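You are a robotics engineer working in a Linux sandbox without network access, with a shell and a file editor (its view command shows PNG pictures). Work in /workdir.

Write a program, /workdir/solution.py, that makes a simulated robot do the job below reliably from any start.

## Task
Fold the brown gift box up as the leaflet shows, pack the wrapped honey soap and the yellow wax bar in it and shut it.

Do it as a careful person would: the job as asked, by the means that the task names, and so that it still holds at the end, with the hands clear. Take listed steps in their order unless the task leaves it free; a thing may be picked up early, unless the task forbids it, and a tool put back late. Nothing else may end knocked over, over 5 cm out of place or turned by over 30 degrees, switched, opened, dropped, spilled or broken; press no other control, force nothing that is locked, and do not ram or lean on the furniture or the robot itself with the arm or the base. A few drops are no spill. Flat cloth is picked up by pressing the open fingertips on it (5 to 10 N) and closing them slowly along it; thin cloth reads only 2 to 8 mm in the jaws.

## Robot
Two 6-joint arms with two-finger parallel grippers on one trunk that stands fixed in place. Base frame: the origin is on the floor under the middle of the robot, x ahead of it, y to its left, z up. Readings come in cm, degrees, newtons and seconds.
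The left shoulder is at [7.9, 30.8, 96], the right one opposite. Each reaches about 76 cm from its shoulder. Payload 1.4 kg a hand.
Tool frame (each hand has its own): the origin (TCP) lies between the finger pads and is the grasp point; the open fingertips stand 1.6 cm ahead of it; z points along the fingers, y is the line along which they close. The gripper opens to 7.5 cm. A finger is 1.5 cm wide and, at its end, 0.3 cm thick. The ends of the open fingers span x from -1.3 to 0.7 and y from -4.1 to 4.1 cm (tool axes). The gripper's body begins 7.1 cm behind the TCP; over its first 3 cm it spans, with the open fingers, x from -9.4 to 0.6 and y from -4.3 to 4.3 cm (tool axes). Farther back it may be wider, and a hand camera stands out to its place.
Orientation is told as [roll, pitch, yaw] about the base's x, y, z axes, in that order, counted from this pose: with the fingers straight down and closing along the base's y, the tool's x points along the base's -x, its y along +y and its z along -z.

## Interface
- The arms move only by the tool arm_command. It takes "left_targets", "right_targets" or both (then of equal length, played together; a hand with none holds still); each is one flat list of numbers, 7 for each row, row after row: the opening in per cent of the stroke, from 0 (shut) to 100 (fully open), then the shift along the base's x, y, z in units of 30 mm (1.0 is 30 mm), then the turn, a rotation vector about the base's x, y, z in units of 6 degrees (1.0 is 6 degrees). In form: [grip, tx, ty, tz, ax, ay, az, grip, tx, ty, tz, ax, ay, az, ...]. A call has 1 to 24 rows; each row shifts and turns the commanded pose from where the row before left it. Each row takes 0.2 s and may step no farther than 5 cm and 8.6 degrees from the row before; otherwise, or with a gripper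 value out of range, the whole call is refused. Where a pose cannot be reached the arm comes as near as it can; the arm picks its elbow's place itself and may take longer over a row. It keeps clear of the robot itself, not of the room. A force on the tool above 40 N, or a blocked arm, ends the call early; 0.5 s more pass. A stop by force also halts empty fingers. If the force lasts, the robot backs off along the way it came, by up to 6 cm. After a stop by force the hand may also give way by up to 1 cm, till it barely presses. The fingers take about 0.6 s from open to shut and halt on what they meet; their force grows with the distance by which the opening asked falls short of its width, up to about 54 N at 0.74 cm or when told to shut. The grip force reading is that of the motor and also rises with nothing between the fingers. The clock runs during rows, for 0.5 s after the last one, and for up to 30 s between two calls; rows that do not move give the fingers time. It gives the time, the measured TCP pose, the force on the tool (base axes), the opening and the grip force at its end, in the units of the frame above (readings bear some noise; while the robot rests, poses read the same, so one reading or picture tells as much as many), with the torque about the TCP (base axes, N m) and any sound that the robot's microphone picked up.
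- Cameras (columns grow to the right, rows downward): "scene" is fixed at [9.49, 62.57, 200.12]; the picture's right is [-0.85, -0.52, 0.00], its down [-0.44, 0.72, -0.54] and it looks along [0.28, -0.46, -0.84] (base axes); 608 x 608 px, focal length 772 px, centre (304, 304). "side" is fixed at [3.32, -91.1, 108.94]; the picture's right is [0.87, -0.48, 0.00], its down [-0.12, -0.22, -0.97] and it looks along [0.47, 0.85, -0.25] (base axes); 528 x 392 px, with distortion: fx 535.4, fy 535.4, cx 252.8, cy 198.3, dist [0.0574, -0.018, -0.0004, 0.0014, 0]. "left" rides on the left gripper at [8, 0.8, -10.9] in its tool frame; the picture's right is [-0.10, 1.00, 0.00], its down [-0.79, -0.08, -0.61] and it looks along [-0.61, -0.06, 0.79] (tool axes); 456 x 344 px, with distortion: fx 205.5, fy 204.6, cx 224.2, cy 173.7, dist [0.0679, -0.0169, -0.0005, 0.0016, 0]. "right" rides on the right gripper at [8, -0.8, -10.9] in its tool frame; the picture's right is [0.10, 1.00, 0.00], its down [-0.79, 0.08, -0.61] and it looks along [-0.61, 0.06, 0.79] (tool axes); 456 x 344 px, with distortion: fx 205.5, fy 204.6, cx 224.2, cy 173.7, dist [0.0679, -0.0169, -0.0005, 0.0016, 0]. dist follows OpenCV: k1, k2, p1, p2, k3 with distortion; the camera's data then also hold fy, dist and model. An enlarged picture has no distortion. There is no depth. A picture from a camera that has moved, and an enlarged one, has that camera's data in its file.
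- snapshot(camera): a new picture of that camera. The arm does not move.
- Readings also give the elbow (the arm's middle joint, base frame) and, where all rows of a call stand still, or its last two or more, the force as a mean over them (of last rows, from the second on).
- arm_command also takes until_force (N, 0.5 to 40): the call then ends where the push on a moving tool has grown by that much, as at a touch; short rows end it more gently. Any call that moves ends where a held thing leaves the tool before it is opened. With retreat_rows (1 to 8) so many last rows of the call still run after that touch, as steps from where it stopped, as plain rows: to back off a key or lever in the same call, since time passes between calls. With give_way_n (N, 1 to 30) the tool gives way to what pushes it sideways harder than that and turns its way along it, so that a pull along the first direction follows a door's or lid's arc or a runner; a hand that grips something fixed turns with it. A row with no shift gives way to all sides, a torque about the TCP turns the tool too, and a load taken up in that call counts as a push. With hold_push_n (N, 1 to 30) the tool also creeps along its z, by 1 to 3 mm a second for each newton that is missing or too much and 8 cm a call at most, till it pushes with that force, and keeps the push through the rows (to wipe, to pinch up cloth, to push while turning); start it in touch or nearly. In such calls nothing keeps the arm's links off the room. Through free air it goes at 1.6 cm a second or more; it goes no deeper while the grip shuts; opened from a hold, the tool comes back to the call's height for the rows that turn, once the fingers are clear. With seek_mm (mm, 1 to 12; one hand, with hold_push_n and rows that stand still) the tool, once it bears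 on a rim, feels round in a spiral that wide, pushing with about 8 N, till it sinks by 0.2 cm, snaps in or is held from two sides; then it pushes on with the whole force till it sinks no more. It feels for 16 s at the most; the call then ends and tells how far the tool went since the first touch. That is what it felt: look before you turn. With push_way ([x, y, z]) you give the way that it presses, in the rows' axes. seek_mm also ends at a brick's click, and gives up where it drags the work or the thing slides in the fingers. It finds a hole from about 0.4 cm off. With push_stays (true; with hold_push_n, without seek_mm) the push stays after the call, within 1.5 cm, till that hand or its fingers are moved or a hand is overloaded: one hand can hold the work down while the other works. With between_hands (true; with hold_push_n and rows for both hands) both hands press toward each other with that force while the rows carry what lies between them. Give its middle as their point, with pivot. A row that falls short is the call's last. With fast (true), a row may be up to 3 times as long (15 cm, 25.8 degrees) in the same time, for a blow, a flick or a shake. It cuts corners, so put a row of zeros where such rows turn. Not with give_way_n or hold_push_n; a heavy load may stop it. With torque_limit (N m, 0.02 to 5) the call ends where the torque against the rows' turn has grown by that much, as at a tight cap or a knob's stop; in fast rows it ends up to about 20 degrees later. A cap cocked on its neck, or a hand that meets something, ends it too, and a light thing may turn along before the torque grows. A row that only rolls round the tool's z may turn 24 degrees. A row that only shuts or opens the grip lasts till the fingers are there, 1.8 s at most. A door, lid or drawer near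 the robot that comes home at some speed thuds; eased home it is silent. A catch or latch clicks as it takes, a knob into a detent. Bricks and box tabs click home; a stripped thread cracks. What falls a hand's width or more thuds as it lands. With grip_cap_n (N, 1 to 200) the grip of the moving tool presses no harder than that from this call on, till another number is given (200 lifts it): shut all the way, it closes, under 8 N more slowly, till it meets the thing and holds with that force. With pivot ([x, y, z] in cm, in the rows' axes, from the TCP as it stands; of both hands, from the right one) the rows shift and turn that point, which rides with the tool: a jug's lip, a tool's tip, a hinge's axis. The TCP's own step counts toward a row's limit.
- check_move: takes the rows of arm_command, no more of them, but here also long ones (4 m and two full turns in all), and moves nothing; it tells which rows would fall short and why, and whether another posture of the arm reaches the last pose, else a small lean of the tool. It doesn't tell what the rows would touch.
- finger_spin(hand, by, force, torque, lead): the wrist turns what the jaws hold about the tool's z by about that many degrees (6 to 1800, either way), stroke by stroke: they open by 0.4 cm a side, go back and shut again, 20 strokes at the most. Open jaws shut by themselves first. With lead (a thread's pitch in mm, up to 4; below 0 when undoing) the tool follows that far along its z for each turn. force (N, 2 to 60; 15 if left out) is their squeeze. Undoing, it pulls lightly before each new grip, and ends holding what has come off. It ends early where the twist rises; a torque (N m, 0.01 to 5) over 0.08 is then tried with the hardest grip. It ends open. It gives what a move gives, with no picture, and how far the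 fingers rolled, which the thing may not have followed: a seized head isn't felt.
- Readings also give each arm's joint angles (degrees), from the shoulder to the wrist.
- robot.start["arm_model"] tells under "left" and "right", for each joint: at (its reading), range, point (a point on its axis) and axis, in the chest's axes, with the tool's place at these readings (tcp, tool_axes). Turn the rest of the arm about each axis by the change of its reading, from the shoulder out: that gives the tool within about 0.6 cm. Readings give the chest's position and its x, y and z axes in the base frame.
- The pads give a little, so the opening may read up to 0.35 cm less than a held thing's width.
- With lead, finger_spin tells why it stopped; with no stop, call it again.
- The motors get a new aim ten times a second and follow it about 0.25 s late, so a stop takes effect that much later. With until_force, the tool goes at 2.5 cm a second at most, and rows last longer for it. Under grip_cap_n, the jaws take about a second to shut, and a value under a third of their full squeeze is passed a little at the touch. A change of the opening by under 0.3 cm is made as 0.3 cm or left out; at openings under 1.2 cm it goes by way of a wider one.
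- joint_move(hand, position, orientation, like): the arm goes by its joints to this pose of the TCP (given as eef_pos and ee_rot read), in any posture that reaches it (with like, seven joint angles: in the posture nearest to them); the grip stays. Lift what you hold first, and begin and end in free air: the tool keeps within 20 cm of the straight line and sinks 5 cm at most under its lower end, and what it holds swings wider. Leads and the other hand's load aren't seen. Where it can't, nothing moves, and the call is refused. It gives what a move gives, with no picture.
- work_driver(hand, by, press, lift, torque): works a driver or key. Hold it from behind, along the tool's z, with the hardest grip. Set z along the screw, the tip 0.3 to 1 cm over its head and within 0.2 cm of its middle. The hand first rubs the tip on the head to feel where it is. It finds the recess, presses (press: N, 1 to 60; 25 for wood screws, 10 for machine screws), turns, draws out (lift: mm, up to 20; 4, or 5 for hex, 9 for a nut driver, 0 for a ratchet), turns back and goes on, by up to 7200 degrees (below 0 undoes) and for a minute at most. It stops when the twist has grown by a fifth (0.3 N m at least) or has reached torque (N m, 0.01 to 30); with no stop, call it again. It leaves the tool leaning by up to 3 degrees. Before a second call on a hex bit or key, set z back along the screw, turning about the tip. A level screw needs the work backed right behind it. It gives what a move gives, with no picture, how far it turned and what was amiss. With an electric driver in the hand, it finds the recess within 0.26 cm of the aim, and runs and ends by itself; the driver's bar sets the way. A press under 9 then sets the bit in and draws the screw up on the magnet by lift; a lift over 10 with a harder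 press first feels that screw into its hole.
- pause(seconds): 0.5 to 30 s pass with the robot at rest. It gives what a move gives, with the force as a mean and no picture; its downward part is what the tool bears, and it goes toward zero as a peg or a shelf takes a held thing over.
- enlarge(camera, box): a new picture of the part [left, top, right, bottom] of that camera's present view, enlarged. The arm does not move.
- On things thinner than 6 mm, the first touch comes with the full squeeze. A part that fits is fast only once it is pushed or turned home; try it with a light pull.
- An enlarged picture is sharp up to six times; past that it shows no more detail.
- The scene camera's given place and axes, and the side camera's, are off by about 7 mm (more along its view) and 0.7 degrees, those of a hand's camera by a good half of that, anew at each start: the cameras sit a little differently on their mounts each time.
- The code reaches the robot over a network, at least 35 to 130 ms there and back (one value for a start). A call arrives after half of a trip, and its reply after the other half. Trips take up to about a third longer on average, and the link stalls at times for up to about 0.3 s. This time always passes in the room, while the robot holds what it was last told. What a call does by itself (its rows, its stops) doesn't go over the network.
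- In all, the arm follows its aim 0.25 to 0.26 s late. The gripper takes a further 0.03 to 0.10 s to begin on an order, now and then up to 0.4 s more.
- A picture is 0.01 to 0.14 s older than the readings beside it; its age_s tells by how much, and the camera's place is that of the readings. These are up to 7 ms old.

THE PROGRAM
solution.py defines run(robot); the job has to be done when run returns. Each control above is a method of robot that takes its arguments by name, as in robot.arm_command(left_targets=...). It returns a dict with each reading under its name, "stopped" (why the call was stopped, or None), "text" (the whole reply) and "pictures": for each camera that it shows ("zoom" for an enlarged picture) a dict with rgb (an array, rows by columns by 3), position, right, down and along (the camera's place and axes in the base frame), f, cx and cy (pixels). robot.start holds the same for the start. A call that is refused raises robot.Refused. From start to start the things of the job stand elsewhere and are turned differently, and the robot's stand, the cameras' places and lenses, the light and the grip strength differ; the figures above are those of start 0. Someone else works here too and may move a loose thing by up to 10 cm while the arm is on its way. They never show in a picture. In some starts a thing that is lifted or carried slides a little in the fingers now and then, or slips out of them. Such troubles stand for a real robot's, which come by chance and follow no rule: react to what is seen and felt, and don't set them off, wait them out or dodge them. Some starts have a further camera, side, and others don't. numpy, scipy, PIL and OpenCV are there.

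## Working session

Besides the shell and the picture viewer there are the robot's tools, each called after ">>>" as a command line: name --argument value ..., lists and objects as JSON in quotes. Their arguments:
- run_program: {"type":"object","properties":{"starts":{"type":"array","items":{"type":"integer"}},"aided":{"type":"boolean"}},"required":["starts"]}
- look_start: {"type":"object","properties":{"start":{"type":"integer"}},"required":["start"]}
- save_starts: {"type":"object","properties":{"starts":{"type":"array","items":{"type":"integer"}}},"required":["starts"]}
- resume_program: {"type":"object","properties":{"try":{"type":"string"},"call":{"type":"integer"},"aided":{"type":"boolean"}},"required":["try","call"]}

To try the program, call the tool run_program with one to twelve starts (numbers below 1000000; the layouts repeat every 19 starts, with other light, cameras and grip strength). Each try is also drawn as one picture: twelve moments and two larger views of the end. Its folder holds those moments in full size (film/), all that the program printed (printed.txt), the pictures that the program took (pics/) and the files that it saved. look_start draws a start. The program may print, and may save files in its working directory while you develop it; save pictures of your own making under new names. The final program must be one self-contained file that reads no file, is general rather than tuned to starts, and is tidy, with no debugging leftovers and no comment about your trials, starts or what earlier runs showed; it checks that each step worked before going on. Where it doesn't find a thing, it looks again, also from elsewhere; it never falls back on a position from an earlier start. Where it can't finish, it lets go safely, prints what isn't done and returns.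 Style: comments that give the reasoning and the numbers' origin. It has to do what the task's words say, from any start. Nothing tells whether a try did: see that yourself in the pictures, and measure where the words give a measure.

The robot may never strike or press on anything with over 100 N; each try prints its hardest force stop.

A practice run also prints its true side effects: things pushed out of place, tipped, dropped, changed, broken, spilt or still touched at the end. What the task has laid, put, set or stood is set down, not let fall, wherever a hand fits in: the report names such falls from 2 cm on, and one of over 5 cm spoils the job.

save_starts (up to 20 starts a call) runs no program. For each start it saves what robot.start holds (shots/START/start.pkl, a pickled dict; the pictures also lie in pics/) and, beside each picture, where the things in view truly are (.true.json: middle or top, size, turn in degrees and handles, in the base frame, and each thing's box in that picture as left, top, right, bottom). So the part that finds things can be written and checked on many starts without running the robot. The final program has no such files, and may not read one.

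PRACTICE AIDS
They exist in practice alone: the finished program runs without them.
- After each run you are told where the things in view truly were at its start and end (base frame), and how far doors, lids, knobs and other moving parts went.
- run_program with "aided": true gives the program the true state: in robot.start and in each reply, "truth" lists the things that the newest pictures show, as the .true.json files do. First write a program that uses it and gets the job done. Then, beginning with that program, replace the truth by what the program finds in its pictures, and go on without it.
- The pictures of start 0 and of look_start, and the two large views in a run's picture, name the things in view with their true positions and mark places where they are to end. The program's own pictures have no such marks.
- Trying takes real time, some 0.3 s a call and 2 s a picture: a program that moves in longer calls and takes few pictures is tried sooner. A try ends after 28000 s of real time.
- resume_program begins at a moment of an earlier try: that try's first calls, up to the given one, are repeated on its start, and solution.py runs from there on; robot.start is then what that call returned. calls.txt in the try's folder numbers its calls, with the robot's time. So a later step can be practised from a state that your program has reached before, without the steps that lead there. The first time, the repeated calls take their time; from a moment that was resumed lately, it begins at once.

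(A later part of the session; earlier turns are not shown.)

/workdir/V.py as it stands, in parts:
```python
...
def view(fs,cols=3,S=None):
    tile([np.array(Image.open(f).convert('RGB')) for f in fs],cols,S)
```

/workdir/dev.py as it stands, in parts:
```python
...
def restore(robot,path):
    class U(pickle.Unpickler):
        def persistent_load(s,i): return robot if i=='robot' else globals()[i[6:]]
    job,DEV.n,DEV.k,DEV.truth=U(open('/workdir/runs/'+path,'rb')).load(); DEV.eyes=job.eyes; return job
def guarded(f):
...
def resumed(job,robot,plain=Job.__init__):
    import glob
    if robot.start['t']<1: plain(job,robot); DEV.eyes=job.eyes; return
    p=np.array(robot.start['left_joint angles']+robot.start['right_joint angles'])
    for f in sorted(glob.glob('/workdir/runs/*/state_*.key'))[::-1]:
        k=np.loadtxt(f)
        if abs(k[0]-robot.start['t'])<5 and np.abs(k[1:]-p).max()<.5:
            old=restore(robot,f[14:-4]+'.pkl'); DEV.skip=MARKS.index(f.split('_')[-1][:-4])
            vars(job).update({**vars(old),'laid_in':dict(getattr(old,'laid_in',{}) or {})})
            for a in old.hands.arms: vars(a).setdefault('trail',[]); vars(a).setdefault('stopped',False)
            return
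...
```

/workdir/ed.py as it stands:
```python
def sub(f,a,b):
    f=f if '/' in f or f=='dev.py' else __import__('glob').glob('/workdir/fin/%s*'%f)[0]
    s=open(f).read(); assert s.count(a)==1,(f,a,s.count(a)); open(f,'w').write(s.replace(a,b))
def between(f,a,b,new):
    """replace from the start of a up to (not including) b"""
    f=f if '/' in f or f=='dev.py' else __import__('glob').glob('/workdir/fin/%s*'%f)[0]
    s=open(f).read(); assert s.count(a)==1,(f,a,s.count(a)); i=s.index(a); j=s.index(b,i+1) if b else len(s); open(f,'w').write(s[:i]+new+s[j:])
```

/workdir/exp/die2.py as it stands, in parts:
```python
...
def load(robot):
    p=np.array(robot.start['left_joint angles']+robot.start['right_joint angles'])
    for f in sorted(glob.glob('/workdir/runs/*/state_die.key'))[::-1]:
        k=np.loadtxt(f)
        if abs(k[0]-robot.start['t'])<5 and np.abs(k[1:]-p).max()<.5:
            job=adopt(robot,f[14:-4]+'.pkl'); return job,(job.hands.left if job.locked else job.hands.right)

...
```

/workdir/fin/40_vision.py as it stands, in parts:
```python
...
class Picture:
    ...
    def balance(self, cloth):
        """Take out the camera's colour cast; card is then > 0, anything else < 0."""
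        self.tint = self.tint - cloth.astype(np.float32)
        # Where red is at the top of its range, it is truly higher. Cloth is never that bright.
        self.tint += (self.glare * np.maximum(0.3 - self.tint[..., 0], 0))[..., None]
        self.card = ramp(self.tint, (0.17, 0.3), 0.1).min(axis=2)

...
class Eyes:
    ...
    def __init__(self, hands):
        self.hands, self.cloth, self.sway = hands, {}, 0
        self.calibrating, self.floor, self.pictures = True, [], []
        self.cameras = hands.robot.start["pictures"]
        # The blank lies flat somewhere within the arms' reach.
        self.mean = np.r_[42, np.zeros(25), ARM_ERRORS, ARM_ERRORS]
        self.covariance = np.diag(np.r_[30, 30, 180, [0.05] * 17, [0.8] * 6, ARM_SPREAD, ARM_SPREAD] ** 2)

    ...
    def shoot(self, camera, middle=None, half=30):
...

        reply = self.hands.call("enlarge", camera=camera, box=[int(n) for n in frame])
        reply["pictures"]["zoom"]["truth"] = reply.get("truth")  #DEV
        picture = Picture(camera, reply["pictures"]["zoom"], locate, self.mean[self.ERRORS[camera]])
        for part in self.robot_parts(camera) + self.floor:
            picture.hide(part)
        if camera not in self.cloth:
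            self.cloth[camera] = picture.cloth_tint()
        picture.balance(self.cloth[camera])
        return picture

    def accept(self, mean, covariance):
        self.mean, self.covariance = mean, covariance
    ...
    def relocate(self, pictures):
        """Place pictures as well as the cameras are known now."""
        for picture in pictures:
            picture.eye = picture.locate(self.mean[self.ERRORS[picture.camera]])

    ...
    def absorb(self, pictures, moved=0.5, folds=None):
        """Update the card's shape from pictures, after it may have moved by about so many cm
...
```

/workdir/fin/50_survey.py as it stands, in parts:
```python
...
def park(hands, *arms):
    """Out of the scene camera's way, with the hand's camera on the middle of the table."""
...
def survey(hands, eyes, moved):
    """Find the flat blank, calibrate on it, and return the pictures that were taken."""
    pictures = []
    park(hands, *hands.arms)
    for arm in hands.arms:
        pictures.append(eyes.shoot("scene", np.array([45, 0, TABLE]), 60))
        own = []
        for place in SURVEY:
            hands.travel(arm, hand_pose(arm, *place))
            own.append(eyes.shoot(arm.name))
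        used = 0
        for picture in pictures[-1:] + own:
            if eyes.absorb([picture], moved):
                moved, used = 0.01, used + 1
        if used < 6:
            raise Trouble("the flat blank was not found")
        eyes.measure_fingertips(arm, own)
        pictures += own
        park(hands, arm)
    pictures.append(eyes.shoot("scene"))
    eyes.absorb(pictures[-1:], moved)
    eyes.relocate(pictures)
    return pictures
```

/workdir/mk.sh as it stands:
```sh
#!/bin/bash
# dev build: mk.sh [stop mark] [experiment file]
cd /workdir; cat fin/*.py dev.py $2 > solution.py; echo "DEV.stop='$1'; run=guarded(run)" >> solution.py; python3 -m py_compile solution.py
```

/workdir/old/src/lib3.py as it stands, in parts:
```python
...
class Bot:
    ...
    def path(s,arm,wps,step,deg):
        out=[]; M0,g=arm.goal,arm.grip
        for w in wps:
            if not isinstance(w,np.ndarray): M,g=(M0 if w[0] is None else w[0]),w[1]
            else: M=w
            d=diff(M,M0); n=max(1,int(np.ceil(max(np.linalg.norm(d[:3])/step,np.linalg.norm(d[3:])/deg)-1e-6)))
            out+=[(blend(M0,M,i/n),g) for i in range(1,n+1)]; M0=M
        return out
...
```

```bash
cd /workdir && python - <<'E'
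import glob,json
z={}
for f in glob.glob('runs/*/pics/000_scene.json')+glob.glob('shots/*/pics/*scene.json'):
    d=json.load(open(f)); z[f.split('/')[1].split('start')[-1]]=d['position']
print(len(z)); print(sorted([(v[2],k,v[:2]) for k,v in z.items()])[-10:])
E
grep -l ' s q0.[0-5]' runs/{089,092,096,100,103,114,119}_*/log.txt
python - <<'E'
import sys; sys.path.insert(0,'/workdir')
from ed import *
sub('40','''        self.calibrating, self.floor, self.pictures = True, [], []
''','''        self.calibrating, self.floor, self.pictures = True, [], []
        self.blocked = set()        # cameras that don't see the table
''')
sub('40','''        picture.balance(self.cloth[camera])
        return picture
''','''        picture.balance(self.cloth[camera])
        picture.clear *= camera not in self.blocked
        return picture
''')
sub('50','''    pictures = []
    park(hands, *hands.arms)
''','''    pictures, eyes.blocked = [], set()
    park(hands, *hands.arms)
''')
sub('50','''    eyes.absorb(pictures[-1:], moved)
    eyes.relocate(pictures)
    return pictures
''','''    if not eyes.absorb(pictures[-1:], moved):       # the hands' cameras will have to do
        eyes.blocked = {"scene"}
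    eyes.relocate(pictures)
    return [picture for picture in pictures if picture.camera not in eyes.blocked]
''')
E
sed -i "s/for a in old.hands.arms: vars(a).setdefault('trail',\[\]);/vars(old.eyes).setdefault('blocked',set())\n            for a in old.hands.arms: vars(a).setdefault('trail',[]);/" dev.py; ./mk.sh
sed -n '/^MARK tuck/,/MISHAP 730/p' runs/119_start363/log.txt | cut -c1-170; grep -n "MARK tray" -B22 runs/119_start363/log.txt | cut -c1-170; grep -n "MARK packed" -A45 runs/119_start363/log.txt | grep -v " lag " | cut -c1-170
```

```text
106
[(193.82, '200', [-12.28, 60.3]), (198.57, '212', [16.02, -79.99]), (198.77, '310', [2.35, -56.93]), (199.57, '345', [-13.09, 44.15]), (200.12, '0', [9.49, 62.57]), (200.16, '326', [-1.13, 51.68]), (202.22, '339', [-14.03, 120.86]), (205.34, '331', [-19.95, -117.11]), (221.4, '14', [-63.19, 136.89]), (228.11, '358', [-41.81, -60.59])]
runs/089_start302/log.txt
runs/089_start303/log.txt
runs/089_start305/log.txt
runs/089_start306/log.txt
runs/092_start100/log.txt
runs/092_start302/log.txt
runs/092_start314/log.txt
runs/092_start317/log.txt
runs/096_start321/log.txt
runs/096_start322/log.txt
runs/096_start324/log.txt
runs/100_start331/log.txt
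runs/100_start334/log.txt
runs/100_start337/log.txt
runs/103_start339/log.txt
runs/103_start340/log.txt
runs/103_start341/log.txt
runs/103_start346/log.txt
runs/114_start341/log.txt
runs/114_start350/log.txt
runs/114_start353/log.txt
runs/114_start355/log.txt
runs/119_start357/log.txt
runs/119_start358/log.txt
runs/119_start359/log.txt
runs/119_start360/log.txt
runs/119_start363/log.txt
runs/119_start364/log.txt
MARK tuck call 666 t 1082.20 cpu 38
STEP shut the lid 0
  lag 676 l -0.0 0.1 14.9 | 0.1 -0.8 -0.4
  lag 679 l -0.0 -2.3 11.9 | -0.2 -0.8 -0.5
  lag 680 l -0.0 -3.1 10.3 | -0.2 -0.8 -1.2
  lag 681 l -0.0 -3.5 8.9 | -0.2 -0.9 -1.9
  lag 682 l -0.0 -3.9 8.0 | -0.4 -1.8 -2.0
  lag 683 l -0.0 -4.0 7.3 | -0.4 -1.4 -1.5
PEEK lid67 686 38.8 -1.5 -90.0 8.0 front=90 back=90 lid=45 tuck=115 Rbaea=90 Rou=90 Rto=82 Rin=97 Rwi=103 Lto=84 Lin=95 Lwi=101
PEEK opened 692 38.1 -1.8 -89.0 0.0 front=90 back=91 lid=25 tuck=86 Rbaea=90 Rou=90 Rto=82 Rin=97 Rwi=103 Lto=84 Lin=95 Lwi=101
  lag 693 l -0.0 0.1 8.4 | -0.8 -2.3 -2.2
  lag 694 l -0.0 -0.1 7.6 | -0.8 -2.4 -2.6
  lag 695 l -0.0 -0.2 7.0 | -1.2 -2.4 -2.2
fit113 c704 lrs q0.98/589 box 36.2 -1.1 -88 (err -0.9 0.8 0) lid=21 tuck=64
STEP shut the lid 1
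MISHAP 709 the fingers missed the card
PEEK mishap 712 40.5 -9.0 -83.0 0.0 front=90 back=91 lid=22 tuck=68 Rfrea=90 Rin=97 Lfrea=90 Lbaea=90 Lou=90 Lto=84 Lin=95 Lwi=101
fit114 c722 lrs q0.97/470 box 39.6 -8.2 -82 (err -0.9 0.8 1) lid=21[22] tuck=69[68]
STEP shut the lid 2
MISHAP 730 the fingers missed the card
72-fit86 c426 lrs q0.93/341 box 37.6 -0.4 -90 (err -1.0 0.9 0) Lou=3[4]
73-fit87 c433 lrs q0.96/357 box 37.7 -0.4 -90 (err -0.9 1.0 0) Lou=37
74-  lag 438 l -4.5 -3.0 6.8 | 0.7 0.2 0.4
75-  lag 439 l -4.7 -3.0 5.7 | 0.7 0.2 -0.1
76-PEEK die 446 38.6 -1.4 -90.0 0.0 front=90 back=88 Rfrea=90 Rbaea=90 Rou=90 Rto=82 Rin=97 Lfrea=90 Lbaea=90 Lou=90 Lto=99 Lin=60
77-  >> 447 stopped in row 1 (left hand): the held thing left the tool; the commanded pose is now the measured one
78-SLACK right stopped in row 1 (left hand): the held thing left the tool; the commanded pose is now the measured one
79-die gap 0.84 55.20 0.1 0.0 -0.2
80-  >> 452 left hand out of reach, approached as far as the arm can: row 1 (row 1: the arm would meet the other arm; short by 0.7 cm and 0.0 degrees)
81-  >> 453 left hand out of reach, approached as far as the arm can: row 1 (row 1: the arm would meet the other arm; short by 1.2 cm and 1.0 degrees)
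82-  >> 454 left hand out of reach, approached as far as the arm can: row 1 (row 1: the arm would meet the other arm; short by 1.9 cm and 1.0 degrees)
83-MISHAP 454 the hands are in each other's way or too near the robot
84-PEEK mishap 457 38.6 -1.3 -90.0 0.0 front=89 back=88 Rfrea=90 Rbaea=90 Rou=90 Rto=82 Rin=97 Lfrea=90 Lbaea=90 Lou=90 Lto=79 Lin=100
85-  >> 459 left hand out of reach, approached as far as the arm can: row 2 (row 2: the arm would meet the other arm; short by 1.2 cm and 0.0 degrees)
86-recount left True -0.1 -0.3 0.1
87-  >> 462 heard: click, click
88-recount right True 0.1 -0.0 0.4
89-fit88 c470 lrs q0.90/454 box 37.7 -0.4 -90 (err -0.9 1.0 0) Lou=93[90] Lto=15[80] Lin=10[99]
90-STEP lock the left side 1
91-seat 0.94 9.60 0.4 0.2 0.6
92-fit89 c498 lrs q0.96/557 box 37.8 -0.3 -90 (err -0.9 1.0 0) Lfrea=80[90] Lto=65[83] Lin=116[96]
93-fit90 c501 lrs q0.97/525 box 37.8 -0.4 -90 (err -0.9 0.9 0) front=90 back=87
94:MARK tray call 501 t 822.60 cpu 31
108:MARK packed call 573 t 909.20 cpu 34
109-STEP fold the right wing 0
110-fit107 c583 lrs q0.95/266 box 37.7 -0.5 -90 (err -1.0 0.8 0)
114-fit108 c606 lrs q0.99/507 box 37.8 -0.5 -90 (err -0.9 0.9 0) Rwi=100[103]
115-MARK wingR call 606 t 970.30 cpu 35
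116-STEP fold the left wing 0
117-fit109 c616 lrs q0.93/329 box 37.7 -0.4 -90 (err -0.9 1.0 1)
120-fit110 c639 lrs q0.98/500 box 37.8 -0.5 -90 (err -0.9 0.9 0) Lwi=100[101]
121-MARK wings call 639 t 1031.50 cpu 36
122-STEP fold the tuck 0
123-fit111 c649 lrs q0.98/321 box 37.7 -0.4 -90 (err -1.0 1.0 0)
124-fit112 c666 lrs q0.96/524 box 37.8 -0.5 -90 (err -0.9 0.9 1) lid=3 tuck=49
125-MARK tuck call 666 t 1082.20 cpu 38
126-STEP shut the lid 0
133-PEEK lid67 686 38.8 -1.5 -90.0 8.0 front=90 back=90 lid=45 tuck=115 Rbaea=90 Rou=90 Rto=82 Rin=97 Rwi=103 Lto=84 Lin=95 Lwi=101
134-PEEK opened 692 38.1 -1.8 -89.0 0.0 front=90 back=91 lid=25 tuck=86 Rbaea=90 Rou=90 Rto=82 Rin=97 Rwi=103 Lto=84 Lin=95 Lwi=101
138-fit113 c704 lrs q0.98/589 box 36.2 -1.1 -88 (err -0.9 0.8 0) lid=21 tuck=64
139-STEP shut the lid 1
140-MISHAP 709 the fingers missed the card
141-PEEK mishap 712 40.5 -9.0 -83.0 0.0 front=90 back=91 lid=22 tuck=68 Rfrea=90 Rin=97 Lfrea=90 Lbaea=90 Lou=90 Lto=84 Lin=95 Lwi=101
142-fit114 c722 lrs q0.97/470 box 39.6 -8.2 -82 (err -0.9 0.8 1) lid=21[22] tuck=69[68]
143-STEP shut the lid 2
144-MISHAP 730 the fingers missed the card
145-PEEK mishap 733 42.7 -9.1 -91.0 0.0 front=90 back=90 lid=22 tuck=68 Rfrea=90 Rin=97 Lfrea=90 Lbaea=90 Lou=90 Lto=84 Lin=95 Lwi=101
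146-fit115 c743 lrs q0.96/481 box 41.9 -8.2 -90 (err -0.8 0.9 1) lid=22[22] tuck=67[68]
147-STEP shut the lid 3
148-MISHAP 751 the fingers missed the card
149-PEEK mishap 754 45.6 -8.7 -80.0 0.0 front=90 back=90 lid=22 tuck=68 Rfrea=90 Rbaea=90 Rou=90 Rto=82 Rin=97 Rwi=102 Lfrea=90 Lin=95
150-fit116 c764 lrs q0.98/399 box 44.7 -7.9 -80 (err -0.9 0.8 0) lid=22[22] tuck=69[68]
151-STEP shut the lid 4
152-MISHAP 772 the fingers missed the card
153-PEEK mishap 775 48.2 -8.9 -88.0 0.0 front=90 back=90 lid=22 tuck=68 Rfrea=90 Rin=97 Lfrea=90 Lbaea=90 Lou=90 Lto=84 Lin=95 Lwi=101
```

View /workdir/runs/119_start363/film.png

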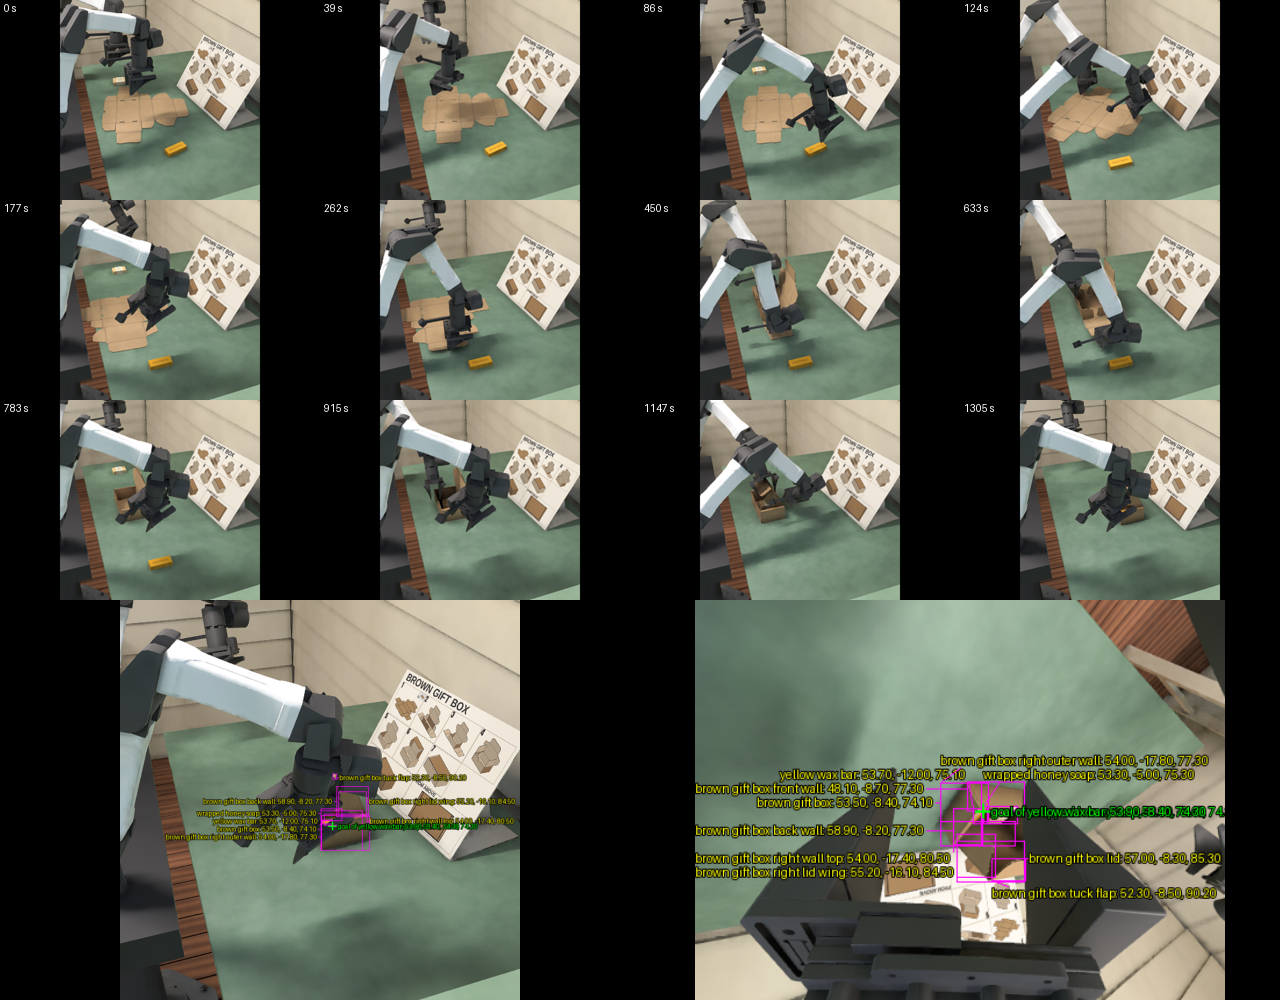

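```bash
cd /workdir && python - <<'E'
from V import view
import glob
view(['runs/119_start363/fit112.jpg']+sorted(glob.glob('runs/119_start363/peek06[89]*.jpg'))+sorted(glob.glob('runs/119_start344/peek*lid67.jpg')),1)
E
for d in runs/{103,114,119}_*; do echo "$d $(sed -n '/^MARK tuck/,/PEEK opened/p' $d/log.txt | grep -E 'lag|PEEK lid67' | head -9 | awk '/lag/{printf "%s,%s(%s %s %s) ",$5,$6,$8,$9,$10} /PEEK/{printf "tilt %s ",$7; for(i=8;i<=NF;i++) if($i~/^lid|^tuck/) printf "%s ",$i}')"; done
```

```text
runs/103_start338 0.4,14.9(0.2 -0.6 -0.4) tilt 0.0 lid=60 tuck=115 
runs/103_start339 0.3,14.9(0.2 -0.7 -0.5) tilt 0.0 lid=60 tuck=115 
runs/103_start340 0.5,15.0(0.2 -0.7 -0.3) tilt 0.0 lid=61 tuck=115 
runs/103_start341 0.5,15.1(0.2 -0.7 -0.4) -2.9,10.5(0.0 0.4 -0.6) -3.3,9.1(-0.0 0.6 0.5) tilt 0.0 lid=69 tuck=110 
runs/103_start342 0.2,15.0(0.2 -0.8 -0.4) tilt 0.0 lid=61 tuck=115 
runs/103_start343 -0.2,14.9(0.1 -0.6 -0.3) tilt 0.0 lid=66 tuck=115 
runs/103_start344 
runs/103_start345 -3.3,10.1(-0.1 0.0 -0.7) tilt 0.0 lid=67 tuck=115 
runs/103_start346 
runs/103_start347 -0.1,14.9(0.2 -0.8 -0.5) -2.4,11.9(-0.0 0.0 -0.8) -3.2,10.2(-0.1 0.6 0.4) tilt 0.0 lid=62 tuck=115 
runs/114_start341 -2.5,11.8(-0.0 0.0 -0.8) tilt 0.0 lid=66 tuck=110 
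runs/114_start344 
runs/114_start348 0.4,14.4(0.1 -0.6 -0.9) 0.9,14.4(0.0 1.1 -0.3) -0.7,12.9(0.1 1.7 0.5) -1.7,11.3(0.0 1.5 0.4) -2.3,10.0(0.0 1.2 0.8) -2.8,9.1(0.1 0.7 0.6) tilt 0.0 lid=62 tuck=115 
runs/114_start349 -0.0,15.0(0.1 -0.7 -0.3) -2.7,11.6(-0.1 0.0 -0.9) tilt 0.0 lid=64 tuck=115 
runs/114_start350 -0.3,14.8(0.2 -0.8 -0.3) tilt 0.0 lid=62 tuck=115 
runs/114_start351 
runs/114_start352 -0.0,14.8(0.0 -0.8 -0.4) tilt 0.0 lid=65 tuck=115 
runs/114_start353 
runs/114_start354 0.0,14.7(0.1 -0.7 -0.6) -2.0,12.2(0.1 0.7 -0.0) tilt 0.0 lid=61 tuck=115 
runs/114_start355 -0.1,14.6(0.2 -0.7 -0.5) -2.8,10.5(0.0 0.8 0.4) tilt 0.0 lid=64 tuck=115 
runs/119_start344 -0.0,14.9(0.0 -0.8 -0.3) -2.5,11.8(-0.1 -0.1 -0.9) tilt 0.0 lid=62 tuck=115 
runs/119_start356 -0.2,14.8(0.2 -0.8 -0.4) tilt 0.0 lid=67 tuck=115 
runs/119_start357 0.4,14.8(0.1 -0.6 -0.5) -1.6,12.4(0.1 0.9 0.1) -2.5,10.7(0.0 0.6 -0.3) tilt 0.0 lid=60 tuck=115 
runs/119_start358 
runs/119_start359 0.5,15.0(0.2 -0.7 -0.3) -1.9,12.2(0.1 0.8 0.1) -2.7,10.6(0.2 0.7 -0.2) tilt 0.0 lid=59 tuck=115 
runs/119_start360 0.3,15.0(0.1 -0.7 -0.4) -2.3,12.0(0.1 0.7 0.2) tilt 0.0 lid=64 tuck=115 
runs/119_start361 -0.0,15.0(0.1 -0.8 -0.3) -2.5,11.8(-0.0 -0.1 -0.8) tilt 0.0 lid=66 tuck=114 
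runs/119_start362 -0.1,14.9(0.2 -0.8 -0.3) -2.5,11.8(-0.1 -0.0 -0.8) tilt 0.0 lid=61 tuck=115 
runs/119_start363 0.1,14.9(0.1 -0.8 -0.4) -2.3,11.9(-0.2 -0.8 -0.5) -3.1,10.3(-0.2 -0.8 -1.2) -3.5,8.9(-0.2 -0.9 -1.9) -3.9,8.0(-0.4 -1.8 -2.0) -4.0,7.3(-0.4 -1.4 -1.5) tilt 8.0 lid=45 tuck=115 
runs/119_start364 0.1,14.9(0.1 -0.6 -0.3) tilt 0.0 lid=67 tuck=111 
```

View /workdir/pics/sheet.png

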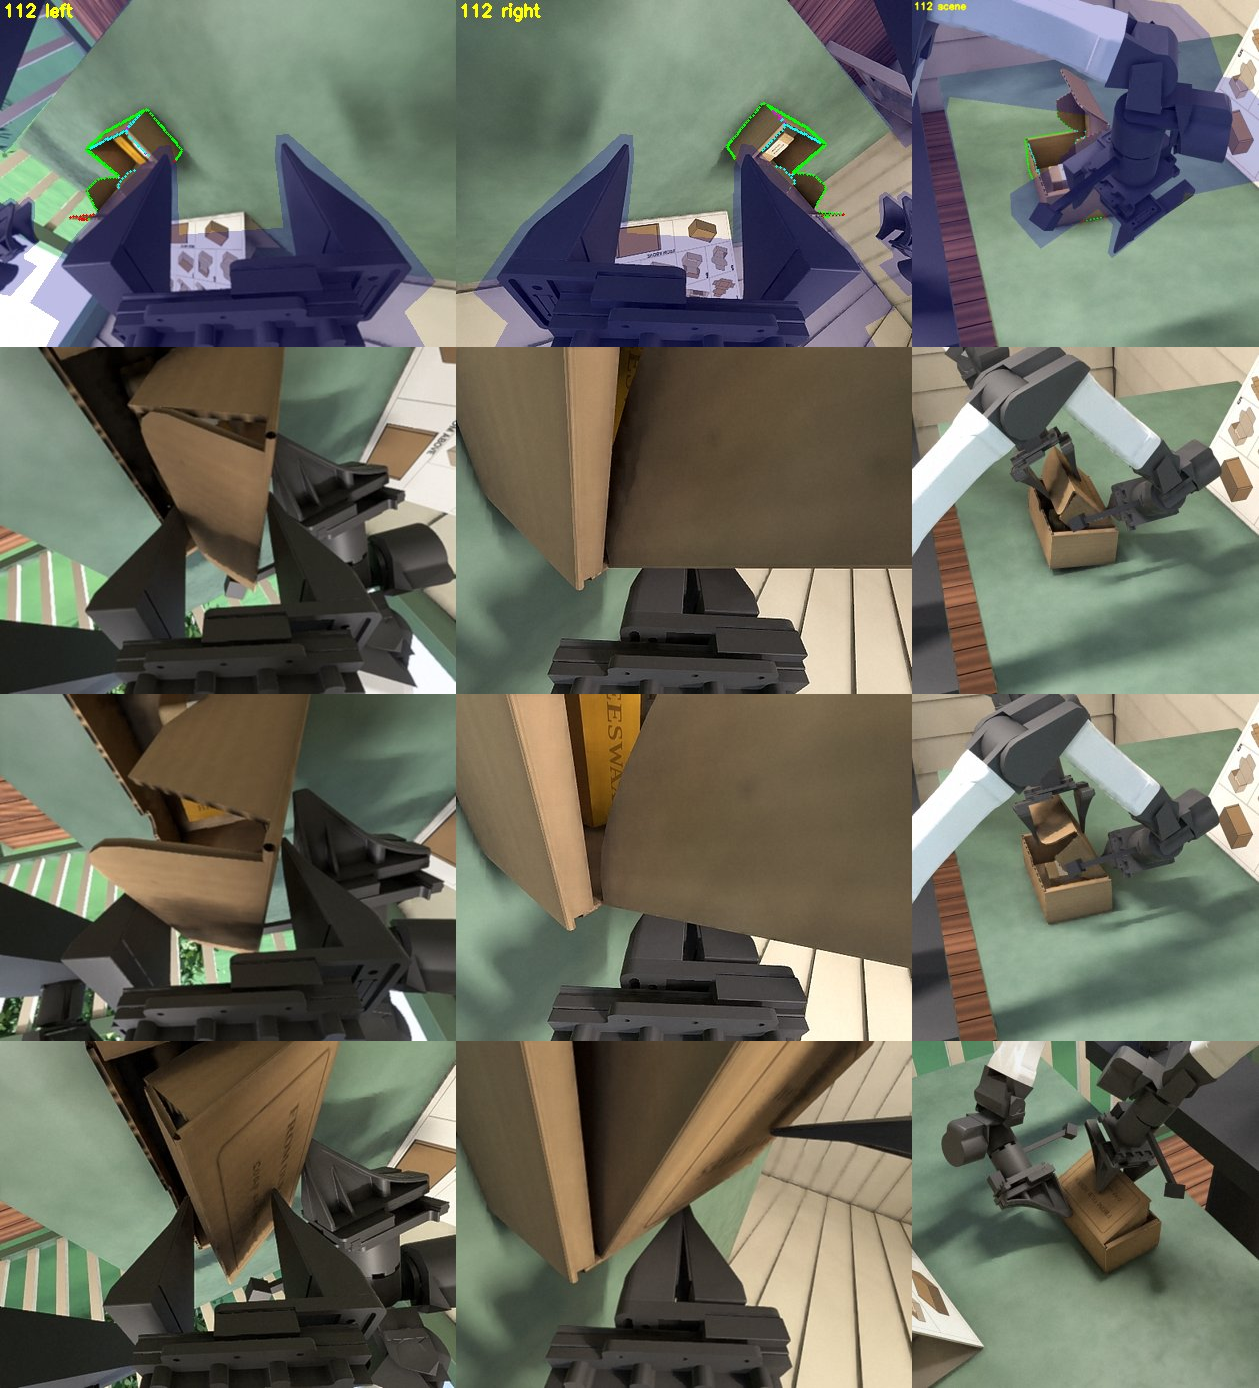

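```bash
cd /workdir && ls fin && wc -l fin/* && cat final.sh mk.sh st.sh
```

```text
10_geom.py
20_card.py
30_arm.py
40_vision.py
45_table.py
50_survey.py
55_arrange.py
60_walls.py
65_sides.py
70_pack.py
75_lid.py
90_run.py
   124 fin/10_geom.py
   129 fin/20_card.py
   324 fin/30_arm.py
   410 fin/40_vision.py
   224 fin/45_table.py
    62 fin/50_survey.py
   330 fin/55_arrange.py
   208 fin/60_walls.py
   295 fin/65_sides.py
    80 fin/70_pack.py
   181 fin/75_lid.py
   125 fin/90_run.py
  2492 total
#!/bin/bash
cd /workdir; cat fin/*.py | grep -v '#DEV$' | python3 -c "import sys; open('solution.py','w').write(sys.stdin.read().rstrip()+'\n')"; python3 -m py_compile solution.py; grep -n 'DEV\|dev_\|log(\|peek(' solution.py; wc -l solution.py
#!/bin/bash
# dev build: mk.sh [stop mark] [experiment file]
cd /workdir; cat fin/*.py dev.py $2 > solution.py; echo "DEV.stop='$1'; run=guarded(run)" >> solution.py; python3 -m py_compile solution.py
#!/bin/bash
# st.sh [run]: per start: retries, mishaps, last mark
n=${1:-$(ls -d /workdir/runs/* | tail -1 | sed 's/.*runs\///; s/_.*//')}; for d in /workdir/runs/${n}_*; do echo "== $(basename $d) $(grep MARK $d/log.txt | tail -1)"; grep -E '^STEP .* [1-9]$|MISHAP|GAVE UP|>>|recount|SLACK|Error|PEEK end' $d/log.txt | grep -v 'heard: *a* *click' | sed '/^PEEK/s/ [RL]\(frea\|baea\|ou\)=\(89\|90\|91\)//g; /^PEEK/s/ [RL]\(to=8[1-4]\|in=9[5-8]\)//g' | cut -c1-${W:-170}; done
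```

```bash
cd /workdir && cat fin/75_lid* fin/90_run*
```

```text
# ======================================================================================
# The lid. Its wings must stand a little past square to find their way into the box.
# ======================================================================================

LID_LENGTH = TUCK - LID
LID_FOLDS = {"lid": (-10, 92), "tuck": (0, 116)}


def lid_frame(job, angle=None):
    """On the lid's crease: x along u, y up the lid, z out of its inner face."""
    shape = job.eyes.shape.copy()
    if angle is not None:
        shape[3 + INDEX["lid"]] = angle
    return panel_frames(shape)[INDEX["lid"]] @ pose(position=(0, LID, CARD / 2))


def tuck_frame(job, lid, tuck):
    """The same on the tuck's crease, for these angles of lid and tuck."""
    return lid_frame(job, lid) @ pose(rot(X, tuck), LID_LENGTH * Y)


def from_side(out, lean, up=Z):
    """The hand leans outward from up, with its fins pointing inward."""
    return axes(-sin(lean) * out - cos(lean) * up, out)


def fold_wing(job, arm):
    """Sweep a wing round with one finger till it lies nearly flat on the lid."""
    hands, eyes, holder = job.hands, job.eyes, job.hands.other(arm)
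    put_back(job, 3)
    wing, grasp = arm.name + " wing", take_front_wall(job, holder)
    # The push on the wing is high up and would lift the front, so the holder leans on that.
    hands.move(holder, To(force=-14 * Z), about(apply(grasp, TIP), eyes.box[:3, 0], -4) @ grasp)
    eyes.glance()
    crease, lid = side_crease(job, arm), lid_frame(job)

    def at(angle, force=0):
        frame = lid @ pose(rot(Y, arm.side * angle), (-arm.side * WING, 4.7, 0))
        swing = np.interp(angle, (0, 60, 130), (0, 10, 30))
        rotation = from_side(cos(swing) * crease.e - sin(swing) * crease.t, 72)
        return To(tool_at(apply(frame, (-arm.side * 3.9, 0, -0.4)), rotation), 0, force * frame[:3, 2], TIP)

    first = eyes.angle(wing) - 25
    start = at(first).pose
    hands.travel(arm, To(shifted(start, 8 * crease.e + 4 * Z), 0, ZERO, TIP), shifted(start, 4 * crease.e),
                 start, step=2)
    hands.settle(arm)
    hands.push_along(arm, [at(angle, 3.5 if angle < 50 else 3) for angle in (*range(5, 146, 20), 168)
                           if angle > first], each=1, step=0.8, gain=0.5)
    hands.wait(20)
    arm.bias = np.zeros(6)
    hands.move(arm, at(150, 2.5), at(130, 1.6), at(110, 0.8), at(90), at(65), step=0.8)
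    hands.move(arm, shifted(arm.aim.pose, 6 * crease.e + 3 * Z))
    park(hands, arm)
    hands.move(holder, grasp)
    leave_front_wall(hands, holder)
    eyes.expect_angles({wing: 100})
    eyes.look(folds={wing: (0, 130)})


def fold_tuck(job, arm):
    """Pinch the tuck and turn it about its crease. It is folded only so far that it will still
    spring against the front wall, which is what keeps the lid shut."""
    hands, eyes, holder = job.hands, job.eyes, job.hands.other(arm)
    put_back(job, 3)
    take_front_wall(job, holder)
    hands.move(holder, To(force=-14 * Z))
    eyes.glance()
    out, lid, tuck = side_crease(job, arm).e, eyes.angle("lid"), eyes.angle("tuck")

    def at(lid, tuck):
        frame = tuck_frame(job, lid, tuck)
        return tool_at(apply(frame, (-arm.side * 4.8, 4.3, 0)), from_side(out, 42, frame[:3, 1]))

    def drawn_back(by, aside=0):
        return shifted(grasp, aside * out - by * grasp[:3, 2])

    grasp = at(lid, tuck)
    hands.travel(arm, To(drawn_back(7, 3), 4, ZERO, TIP), drawn_back(4), grasp, step=2)
    hands.settle(arm)
    pinch(hands, arm, 30)
    # The lid is held back a little, so that its own crease doesn't bend instead.
    hands.move(arm, *[at(*angles) for angles in np.linspace((lid, tuck), (-6, 88), 10)], step=1, turn=5)
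    hands.wait(10)
    hands.move(arm, at(-4, 79), at(-2, 66), at(0, 55), step=1, turn=5)
    hands.grip(arm, 3)
    grasp = arm.aim.pose
    hands.travel(arm, drawn_back(5), drawn_back(5, 6), step=1.5)
    park(hands, arm)
    leave_front_wall(hands, holder)
    eyes.expect_angles({"tuck": 48})
    eyes.look(folds=LID_FOLDS)


def shut_lid(job, arm):
    """The open hand holds the lid's bend between its fingertips: the near one keeps the tuck
    turned in while the far one brings the lid down. The other hand backs the box."""
    hands, eyes, holder = job.hands, job.eyes, job.hands.other(arm)
    if eyes.angle("lid") > 66:
        return press_lid(job, arm)
    put_back(job)
    out, crease = side_crease(job, arm).e, side_crease(job, holder)
    far_side = np.sign(from_side(out, 22)[:3, 1] @ crease.t) * Y

    def behind(clear):
        return crease.pose(1 - SIDE, 5.2, 55, WALL + 0.95 + clear, swing=-5)

    def turned(lean):
        return rot(eyes.box[:3, 0], lean) @ from_side(out, 22)

    def astride(lid, tuck, radius, lean, on_tuck=0, on_lid=0, wide=0, clear=0):
        """A fingertip's corner stands out by 0.25 cm toward a level face."""
        base, flap = lid_frame(job, lid), tuck_frame(job, lid, tuck)
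        near = apply(flap, (0, radius, -CARD / 2 - 0.25 * abs(flap[2, 2]) - clear))
        depth = (near - base[:3, 3]) @ base[:3, 2] + CARD / 2 + 0.25 * abs(base[2, 2])
        gap = min(OPEN, depth / max(-turned(lean) @ far_side @ base[:3, 2], 0.01) + wide)
        pad = TIP - gap / 2 * far_side
        return To(tool_at(near, turned(lean), pad), gap, on_tuck * flap[:3, 2] + on_lid * base[:3, 2], pad)

    def pressing(lid, along, lean, gap, force):
        base, pad = lid_frame(job, lid), TIP + gap / 2 * far_side
        return To(tool_at(apply(base, (0, along, -0.39)), turned(lean), pad), gap, force * base[:3, 2], pad)

    way_in = [shifted(behind(2), 14 * crease.e + 8 * Z), shifted(behind(2), 8 * crease.e + 2 * Z), behind(2)]
    hands.travel(holder, To(way_in[0], 0, ZERO, TIP), *way_in[1:], step=2)
    hands.move(holder, behind(-0.2), step=0.6)
    hands.settle(holder)
    start = astride(eyes.angle("lid"), eyes.angle("tuck"), 4.8, 5, wide=9, clear=1)
    hands.travel(arm, To(shifted(start.pose, 4 * Z + 10 * out), OPEN, ZERO, start.point),
                 shifted(start.pose, 3 * Z), start, step=2)
    hands.settle(arm)
    # Pushing the tuck bends the lid's crease by up to 10 degrees as well.
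    lid = min(eyes.angle("lid"), 38)
    hands.push_along(arm, [astride(lid + 5, 60, 4.8, 5, 1.3, wide=9), astride(lid + 8, 72, 4.8, 5, 2.5, wide=9),
                           astride(lid + 9, 85, 4.7, 5, 3.5, wide=9), astride(lid + 9, 98, 4.5, 3, 4, wide=3),
                           astride(lid + 10, 110, 4.2, 0, 4.3, wide=0.5)], each=1, gain=0.5)
    hands.move(holder, To(force=-1.5 * crease.t))
    # The tuck's edge passes the front wall's top at a lid angle of 58 degrees. At 114 degrees
    # the tuck rests on the wings, and then it clears that wall by 0.8 cm.
    hands.push_along(arm, [astride(*row) for row in (
        (22, 114, 4.2, 2, 3.5, 1.5), (35, 115, 4.2, 8, 3.5, 2), (46, 116, 4.2, 14, 3.5, 2.5),
        (55, 116, 4.1, 18, 3.5, 3), (62, 114, 3.9, 20, 3.5, 3), (67, 113, 3.7, 20, 3, 3.5))
        if row[0] > lid + 5], each=1, gain=0.5)
    peek(job, "lid67")  #DEV
    # The near finger lets go, and rises clear of the front wall before it opens wide.
    gap = arm.aim.gap
    along = apply(inverse(lid_frame(job, 67)) @ arm.aim.pose, TIP + gap / 2 * far_side)[1]
    arm.bias = np.zeros(6)
    hands.move(arm, pressing(67, along, 20, gap + 0.5, 4.5))
    hands.move(holder, To(force=ZERO))
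    hands.move(arm, pressing(69, along, 2, gap + 0.8, 5), pressing(71, along, 2, OPEN, 5), step=0.6, turn=4)
    peek(job, "opened")  #DEV
    hands.push_along(arm, [pressing(angle, along + 0.5, 2, OPEN, force)
                           for angle, force in ((78, 5), (85, 5), (91, 8))], each=1, gain=0.5)
    hands.wait(25)
    let_go(hands, arm)
    hands.move(arm, shifted(arm.aim.pose, 7 * Z), step=0.6)
    park(hands, arm)
    hands.travel(holder, *way_in[::-1], step=2)
    park(hands, holder)
    eyes.expect_angles({"lid": 90, "tuck": 90})
    eyes.look(moved=2, folds=LID_FOLDS)


def press_lid(job, arm):
    """Press a lid home whose tuck is inside, with one fingertip near its front edge."""
    hands, eyes = job.hands, job.eyes

    def at(lid, clear=0):
        return tool_at(apply(lid_frame(job, lid), (0, 8.5, -0.3)) + clear * Z, leaning(arm, 10))

    hands.travel(arm, To(at(70, 6), 0, ZERO, TIP), at(eyes.angle("lid"), 1))
    hands.move(arm, at(90), To(force=-9 * Z), step=0.4)
    hands.wait(30)
    let_go(hands, arm)
    hands.move(arm, at(90, 7), step=0.8)
    park(hands, arm)
    eyes.expect_angles({"lid": 90, "tuck": 90})
    eyes.look(moved=1, folds=LID_FOLDS)


# ======================================================================================
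# The job: the leaflet's steps in their order, each checked and, if need be, done again.
# ======================================================================================

# What a step is called, what does it, what tells that it is done, and what looks anew at
# all that it may have moved.
Step = namedtuple("Step", "name do done review")


class Job:
    def __init__(self, robot):
        self.hands = Hands(robot)
        self.eyes = Eyes(self.hands)
        self.table = self.first_place = self.place = self.swept = None
        self.bars = []
        self.laid_in = {}       # the bars that are in the box, with their poses in its frame
        self.locked = []        # the arms on whose sides the wall has clicked home


def withdraw(job):
    """Get both hands out of whatever they were doing, dropping nothing. A hand that pinches the
    box or presses on it goes last, so that the other does not take the box along."""
    hands = job.hands
    for arm in sorted(hands.arms, key=lambda arm: 0.05 < hands.gap(arm) < 0.6 or arm.aim.force[2] < -10):
        let_go(hands, arm)
        trail, arm.trail = arm.trail, []
        if trail and hands.gap(arm) > 1:     # a bar is still held: take it back and lay it down
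            hands.travel(arm, *trail[::-1], step=1)
        if hands.gap(arm) > arm.aim.gap + 0.1:
            hands.grip(arm, min(hands.gap(arm) + 1.4, OPEN))
        tool = arm.aim.pose
        if norm(difference(tool, hand_pose(arm, *ASIDE))[:3]) > 3:
            # Back along the fingers, then up over the standing lid, which is 22 cm high.
            back = shifted(tool, -8 * tool[:3, 2])
            hands.travel(arm, back, shifted(back, max(0, TABLE + 25 - back[2, 3]) * Z), step=1.5)
        park(hands, arm)


def find_box(job, folds):
    """Look for the box from the parking places and, failing that, from others."""
    hands = job.hands
    for place in (ASIDE, *SIDE_VIEWS):
        for arm in hands.arms:
            hands.travel(arm, hand_pose(arm, *place))
        if job.eyes.glance(3, folds) or job.eyes.absorb(job.eyes.pictures, 30, folds):
            return park(hands, *hands.arms)
    raise Trouble("the box was not found")


def steps(job):
    eyes, left, right = job.eyes, job.hands.left, job.hands.right

    def folding(name, do, least, *panels, **loose):
        """Done when these panels stand at least at that angle."""
        folds = {**loose, **{panel: (0, 115) for panel in panels}}
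        return Step(name, do, lambda: all(eyes.angle(panel) > least for panel in panels),
                    lambda: find_box(job, {**loose_walls(job), **folds}))

    def find_bars():
        find_box(job, {})
        for bar in job.bars:
            if bar not in job.laid_in:
                look_for(job, bar)
                note_if_inside(job, bar)
        if job.laid_in:
            check_contents(job, left)

    # The least angles lie some 15 degrees under those at which a well folded panel stays.
    yield Step("lay the blank out", partial(arrange, job), lambda: not eyes.calibrating, lambda: None)
    yield folding("fold the back wall", partial(fold_back_wall, job), 60, "back", front=(0, 0), tuck=(0, 50))
    yield folding("fold the front wall", partial(fold_front_wall, job), 66, "front")
    yield Step("turn the box", partial(turn_box, job), lambda: not out_of_place(job, 1.7),
               lambda: find_box(job, loose_walls(job)))
    for arm in (right, left):
        yield folding(f"fold the {arm.name} ears", partial(fold_ears, job, arm), 68,
                      f"{arm.name} front ear", f"{arm.name} back ear")
    for arm in (right, left):
        yield Step(f"lock the {arm.name} side", partial(fold_side, job, arm), lambda: arm in job.locked,
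                   lambda: find_box(job, side_folds(job, arm)))
    yield Step("pack the soap and the wax bar", partial(pack, job),
               lambda: all(packed(job, bar) for bar in job.bars), find_bars)
    for arm in (right, left):
        yield folding(f"fold the {arm.name} wing", partial(fold_wing, job, arm), 88, f"{arm.name} wing")
    yield folding("fold the tuck", partial(fold_tuck, job, left), 36, "tuck", lid=(-10, 40))
    yield Step("shut the lid", partial(shut_lid, job, left),
               lambda: eyes.angle("lid") > 82 and eyes.angle("tuck") > 80, lambda: find_box(job, LID_FOLDS))


def attempt(job, step, tries=7):
    """Do a step till it is seen to be done. After any mishap, withdraw and look afresh."""
    upset = False
    for left in range(tries, -1, -1):
        try:
            if upset:
                withdraw(job)
                step.review()
                upset = False
            if step.done():
                return True
            if left:
                log("STEP", step.name, tries - left)  #DEV
                step.do()
        except Exception as mishap:
            print(f"Trying to {step.name}: {mishap}.")
            dev_mishap(job, mishap)  #DEV
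            upset = True
    return False


def run(robot):
    job = Job(robot)
    for step in steps(job):
        if skip_step():  #DEV
            continue  #DEV
        if not attempt(job, step):
            print(f"Not done: could not {step.name}; the steps after that were left undone.")
            log("GAVE UP", step.name)  #DEV
            try:
                withdraw(job)
            except Trouble as trouble:
                print(f"The hands could not be withdrawn: {trouble}.")
            return
        if end_step(job):  #DEV
            return  #DEV
    print("The box is folded, packed and shut.")
```

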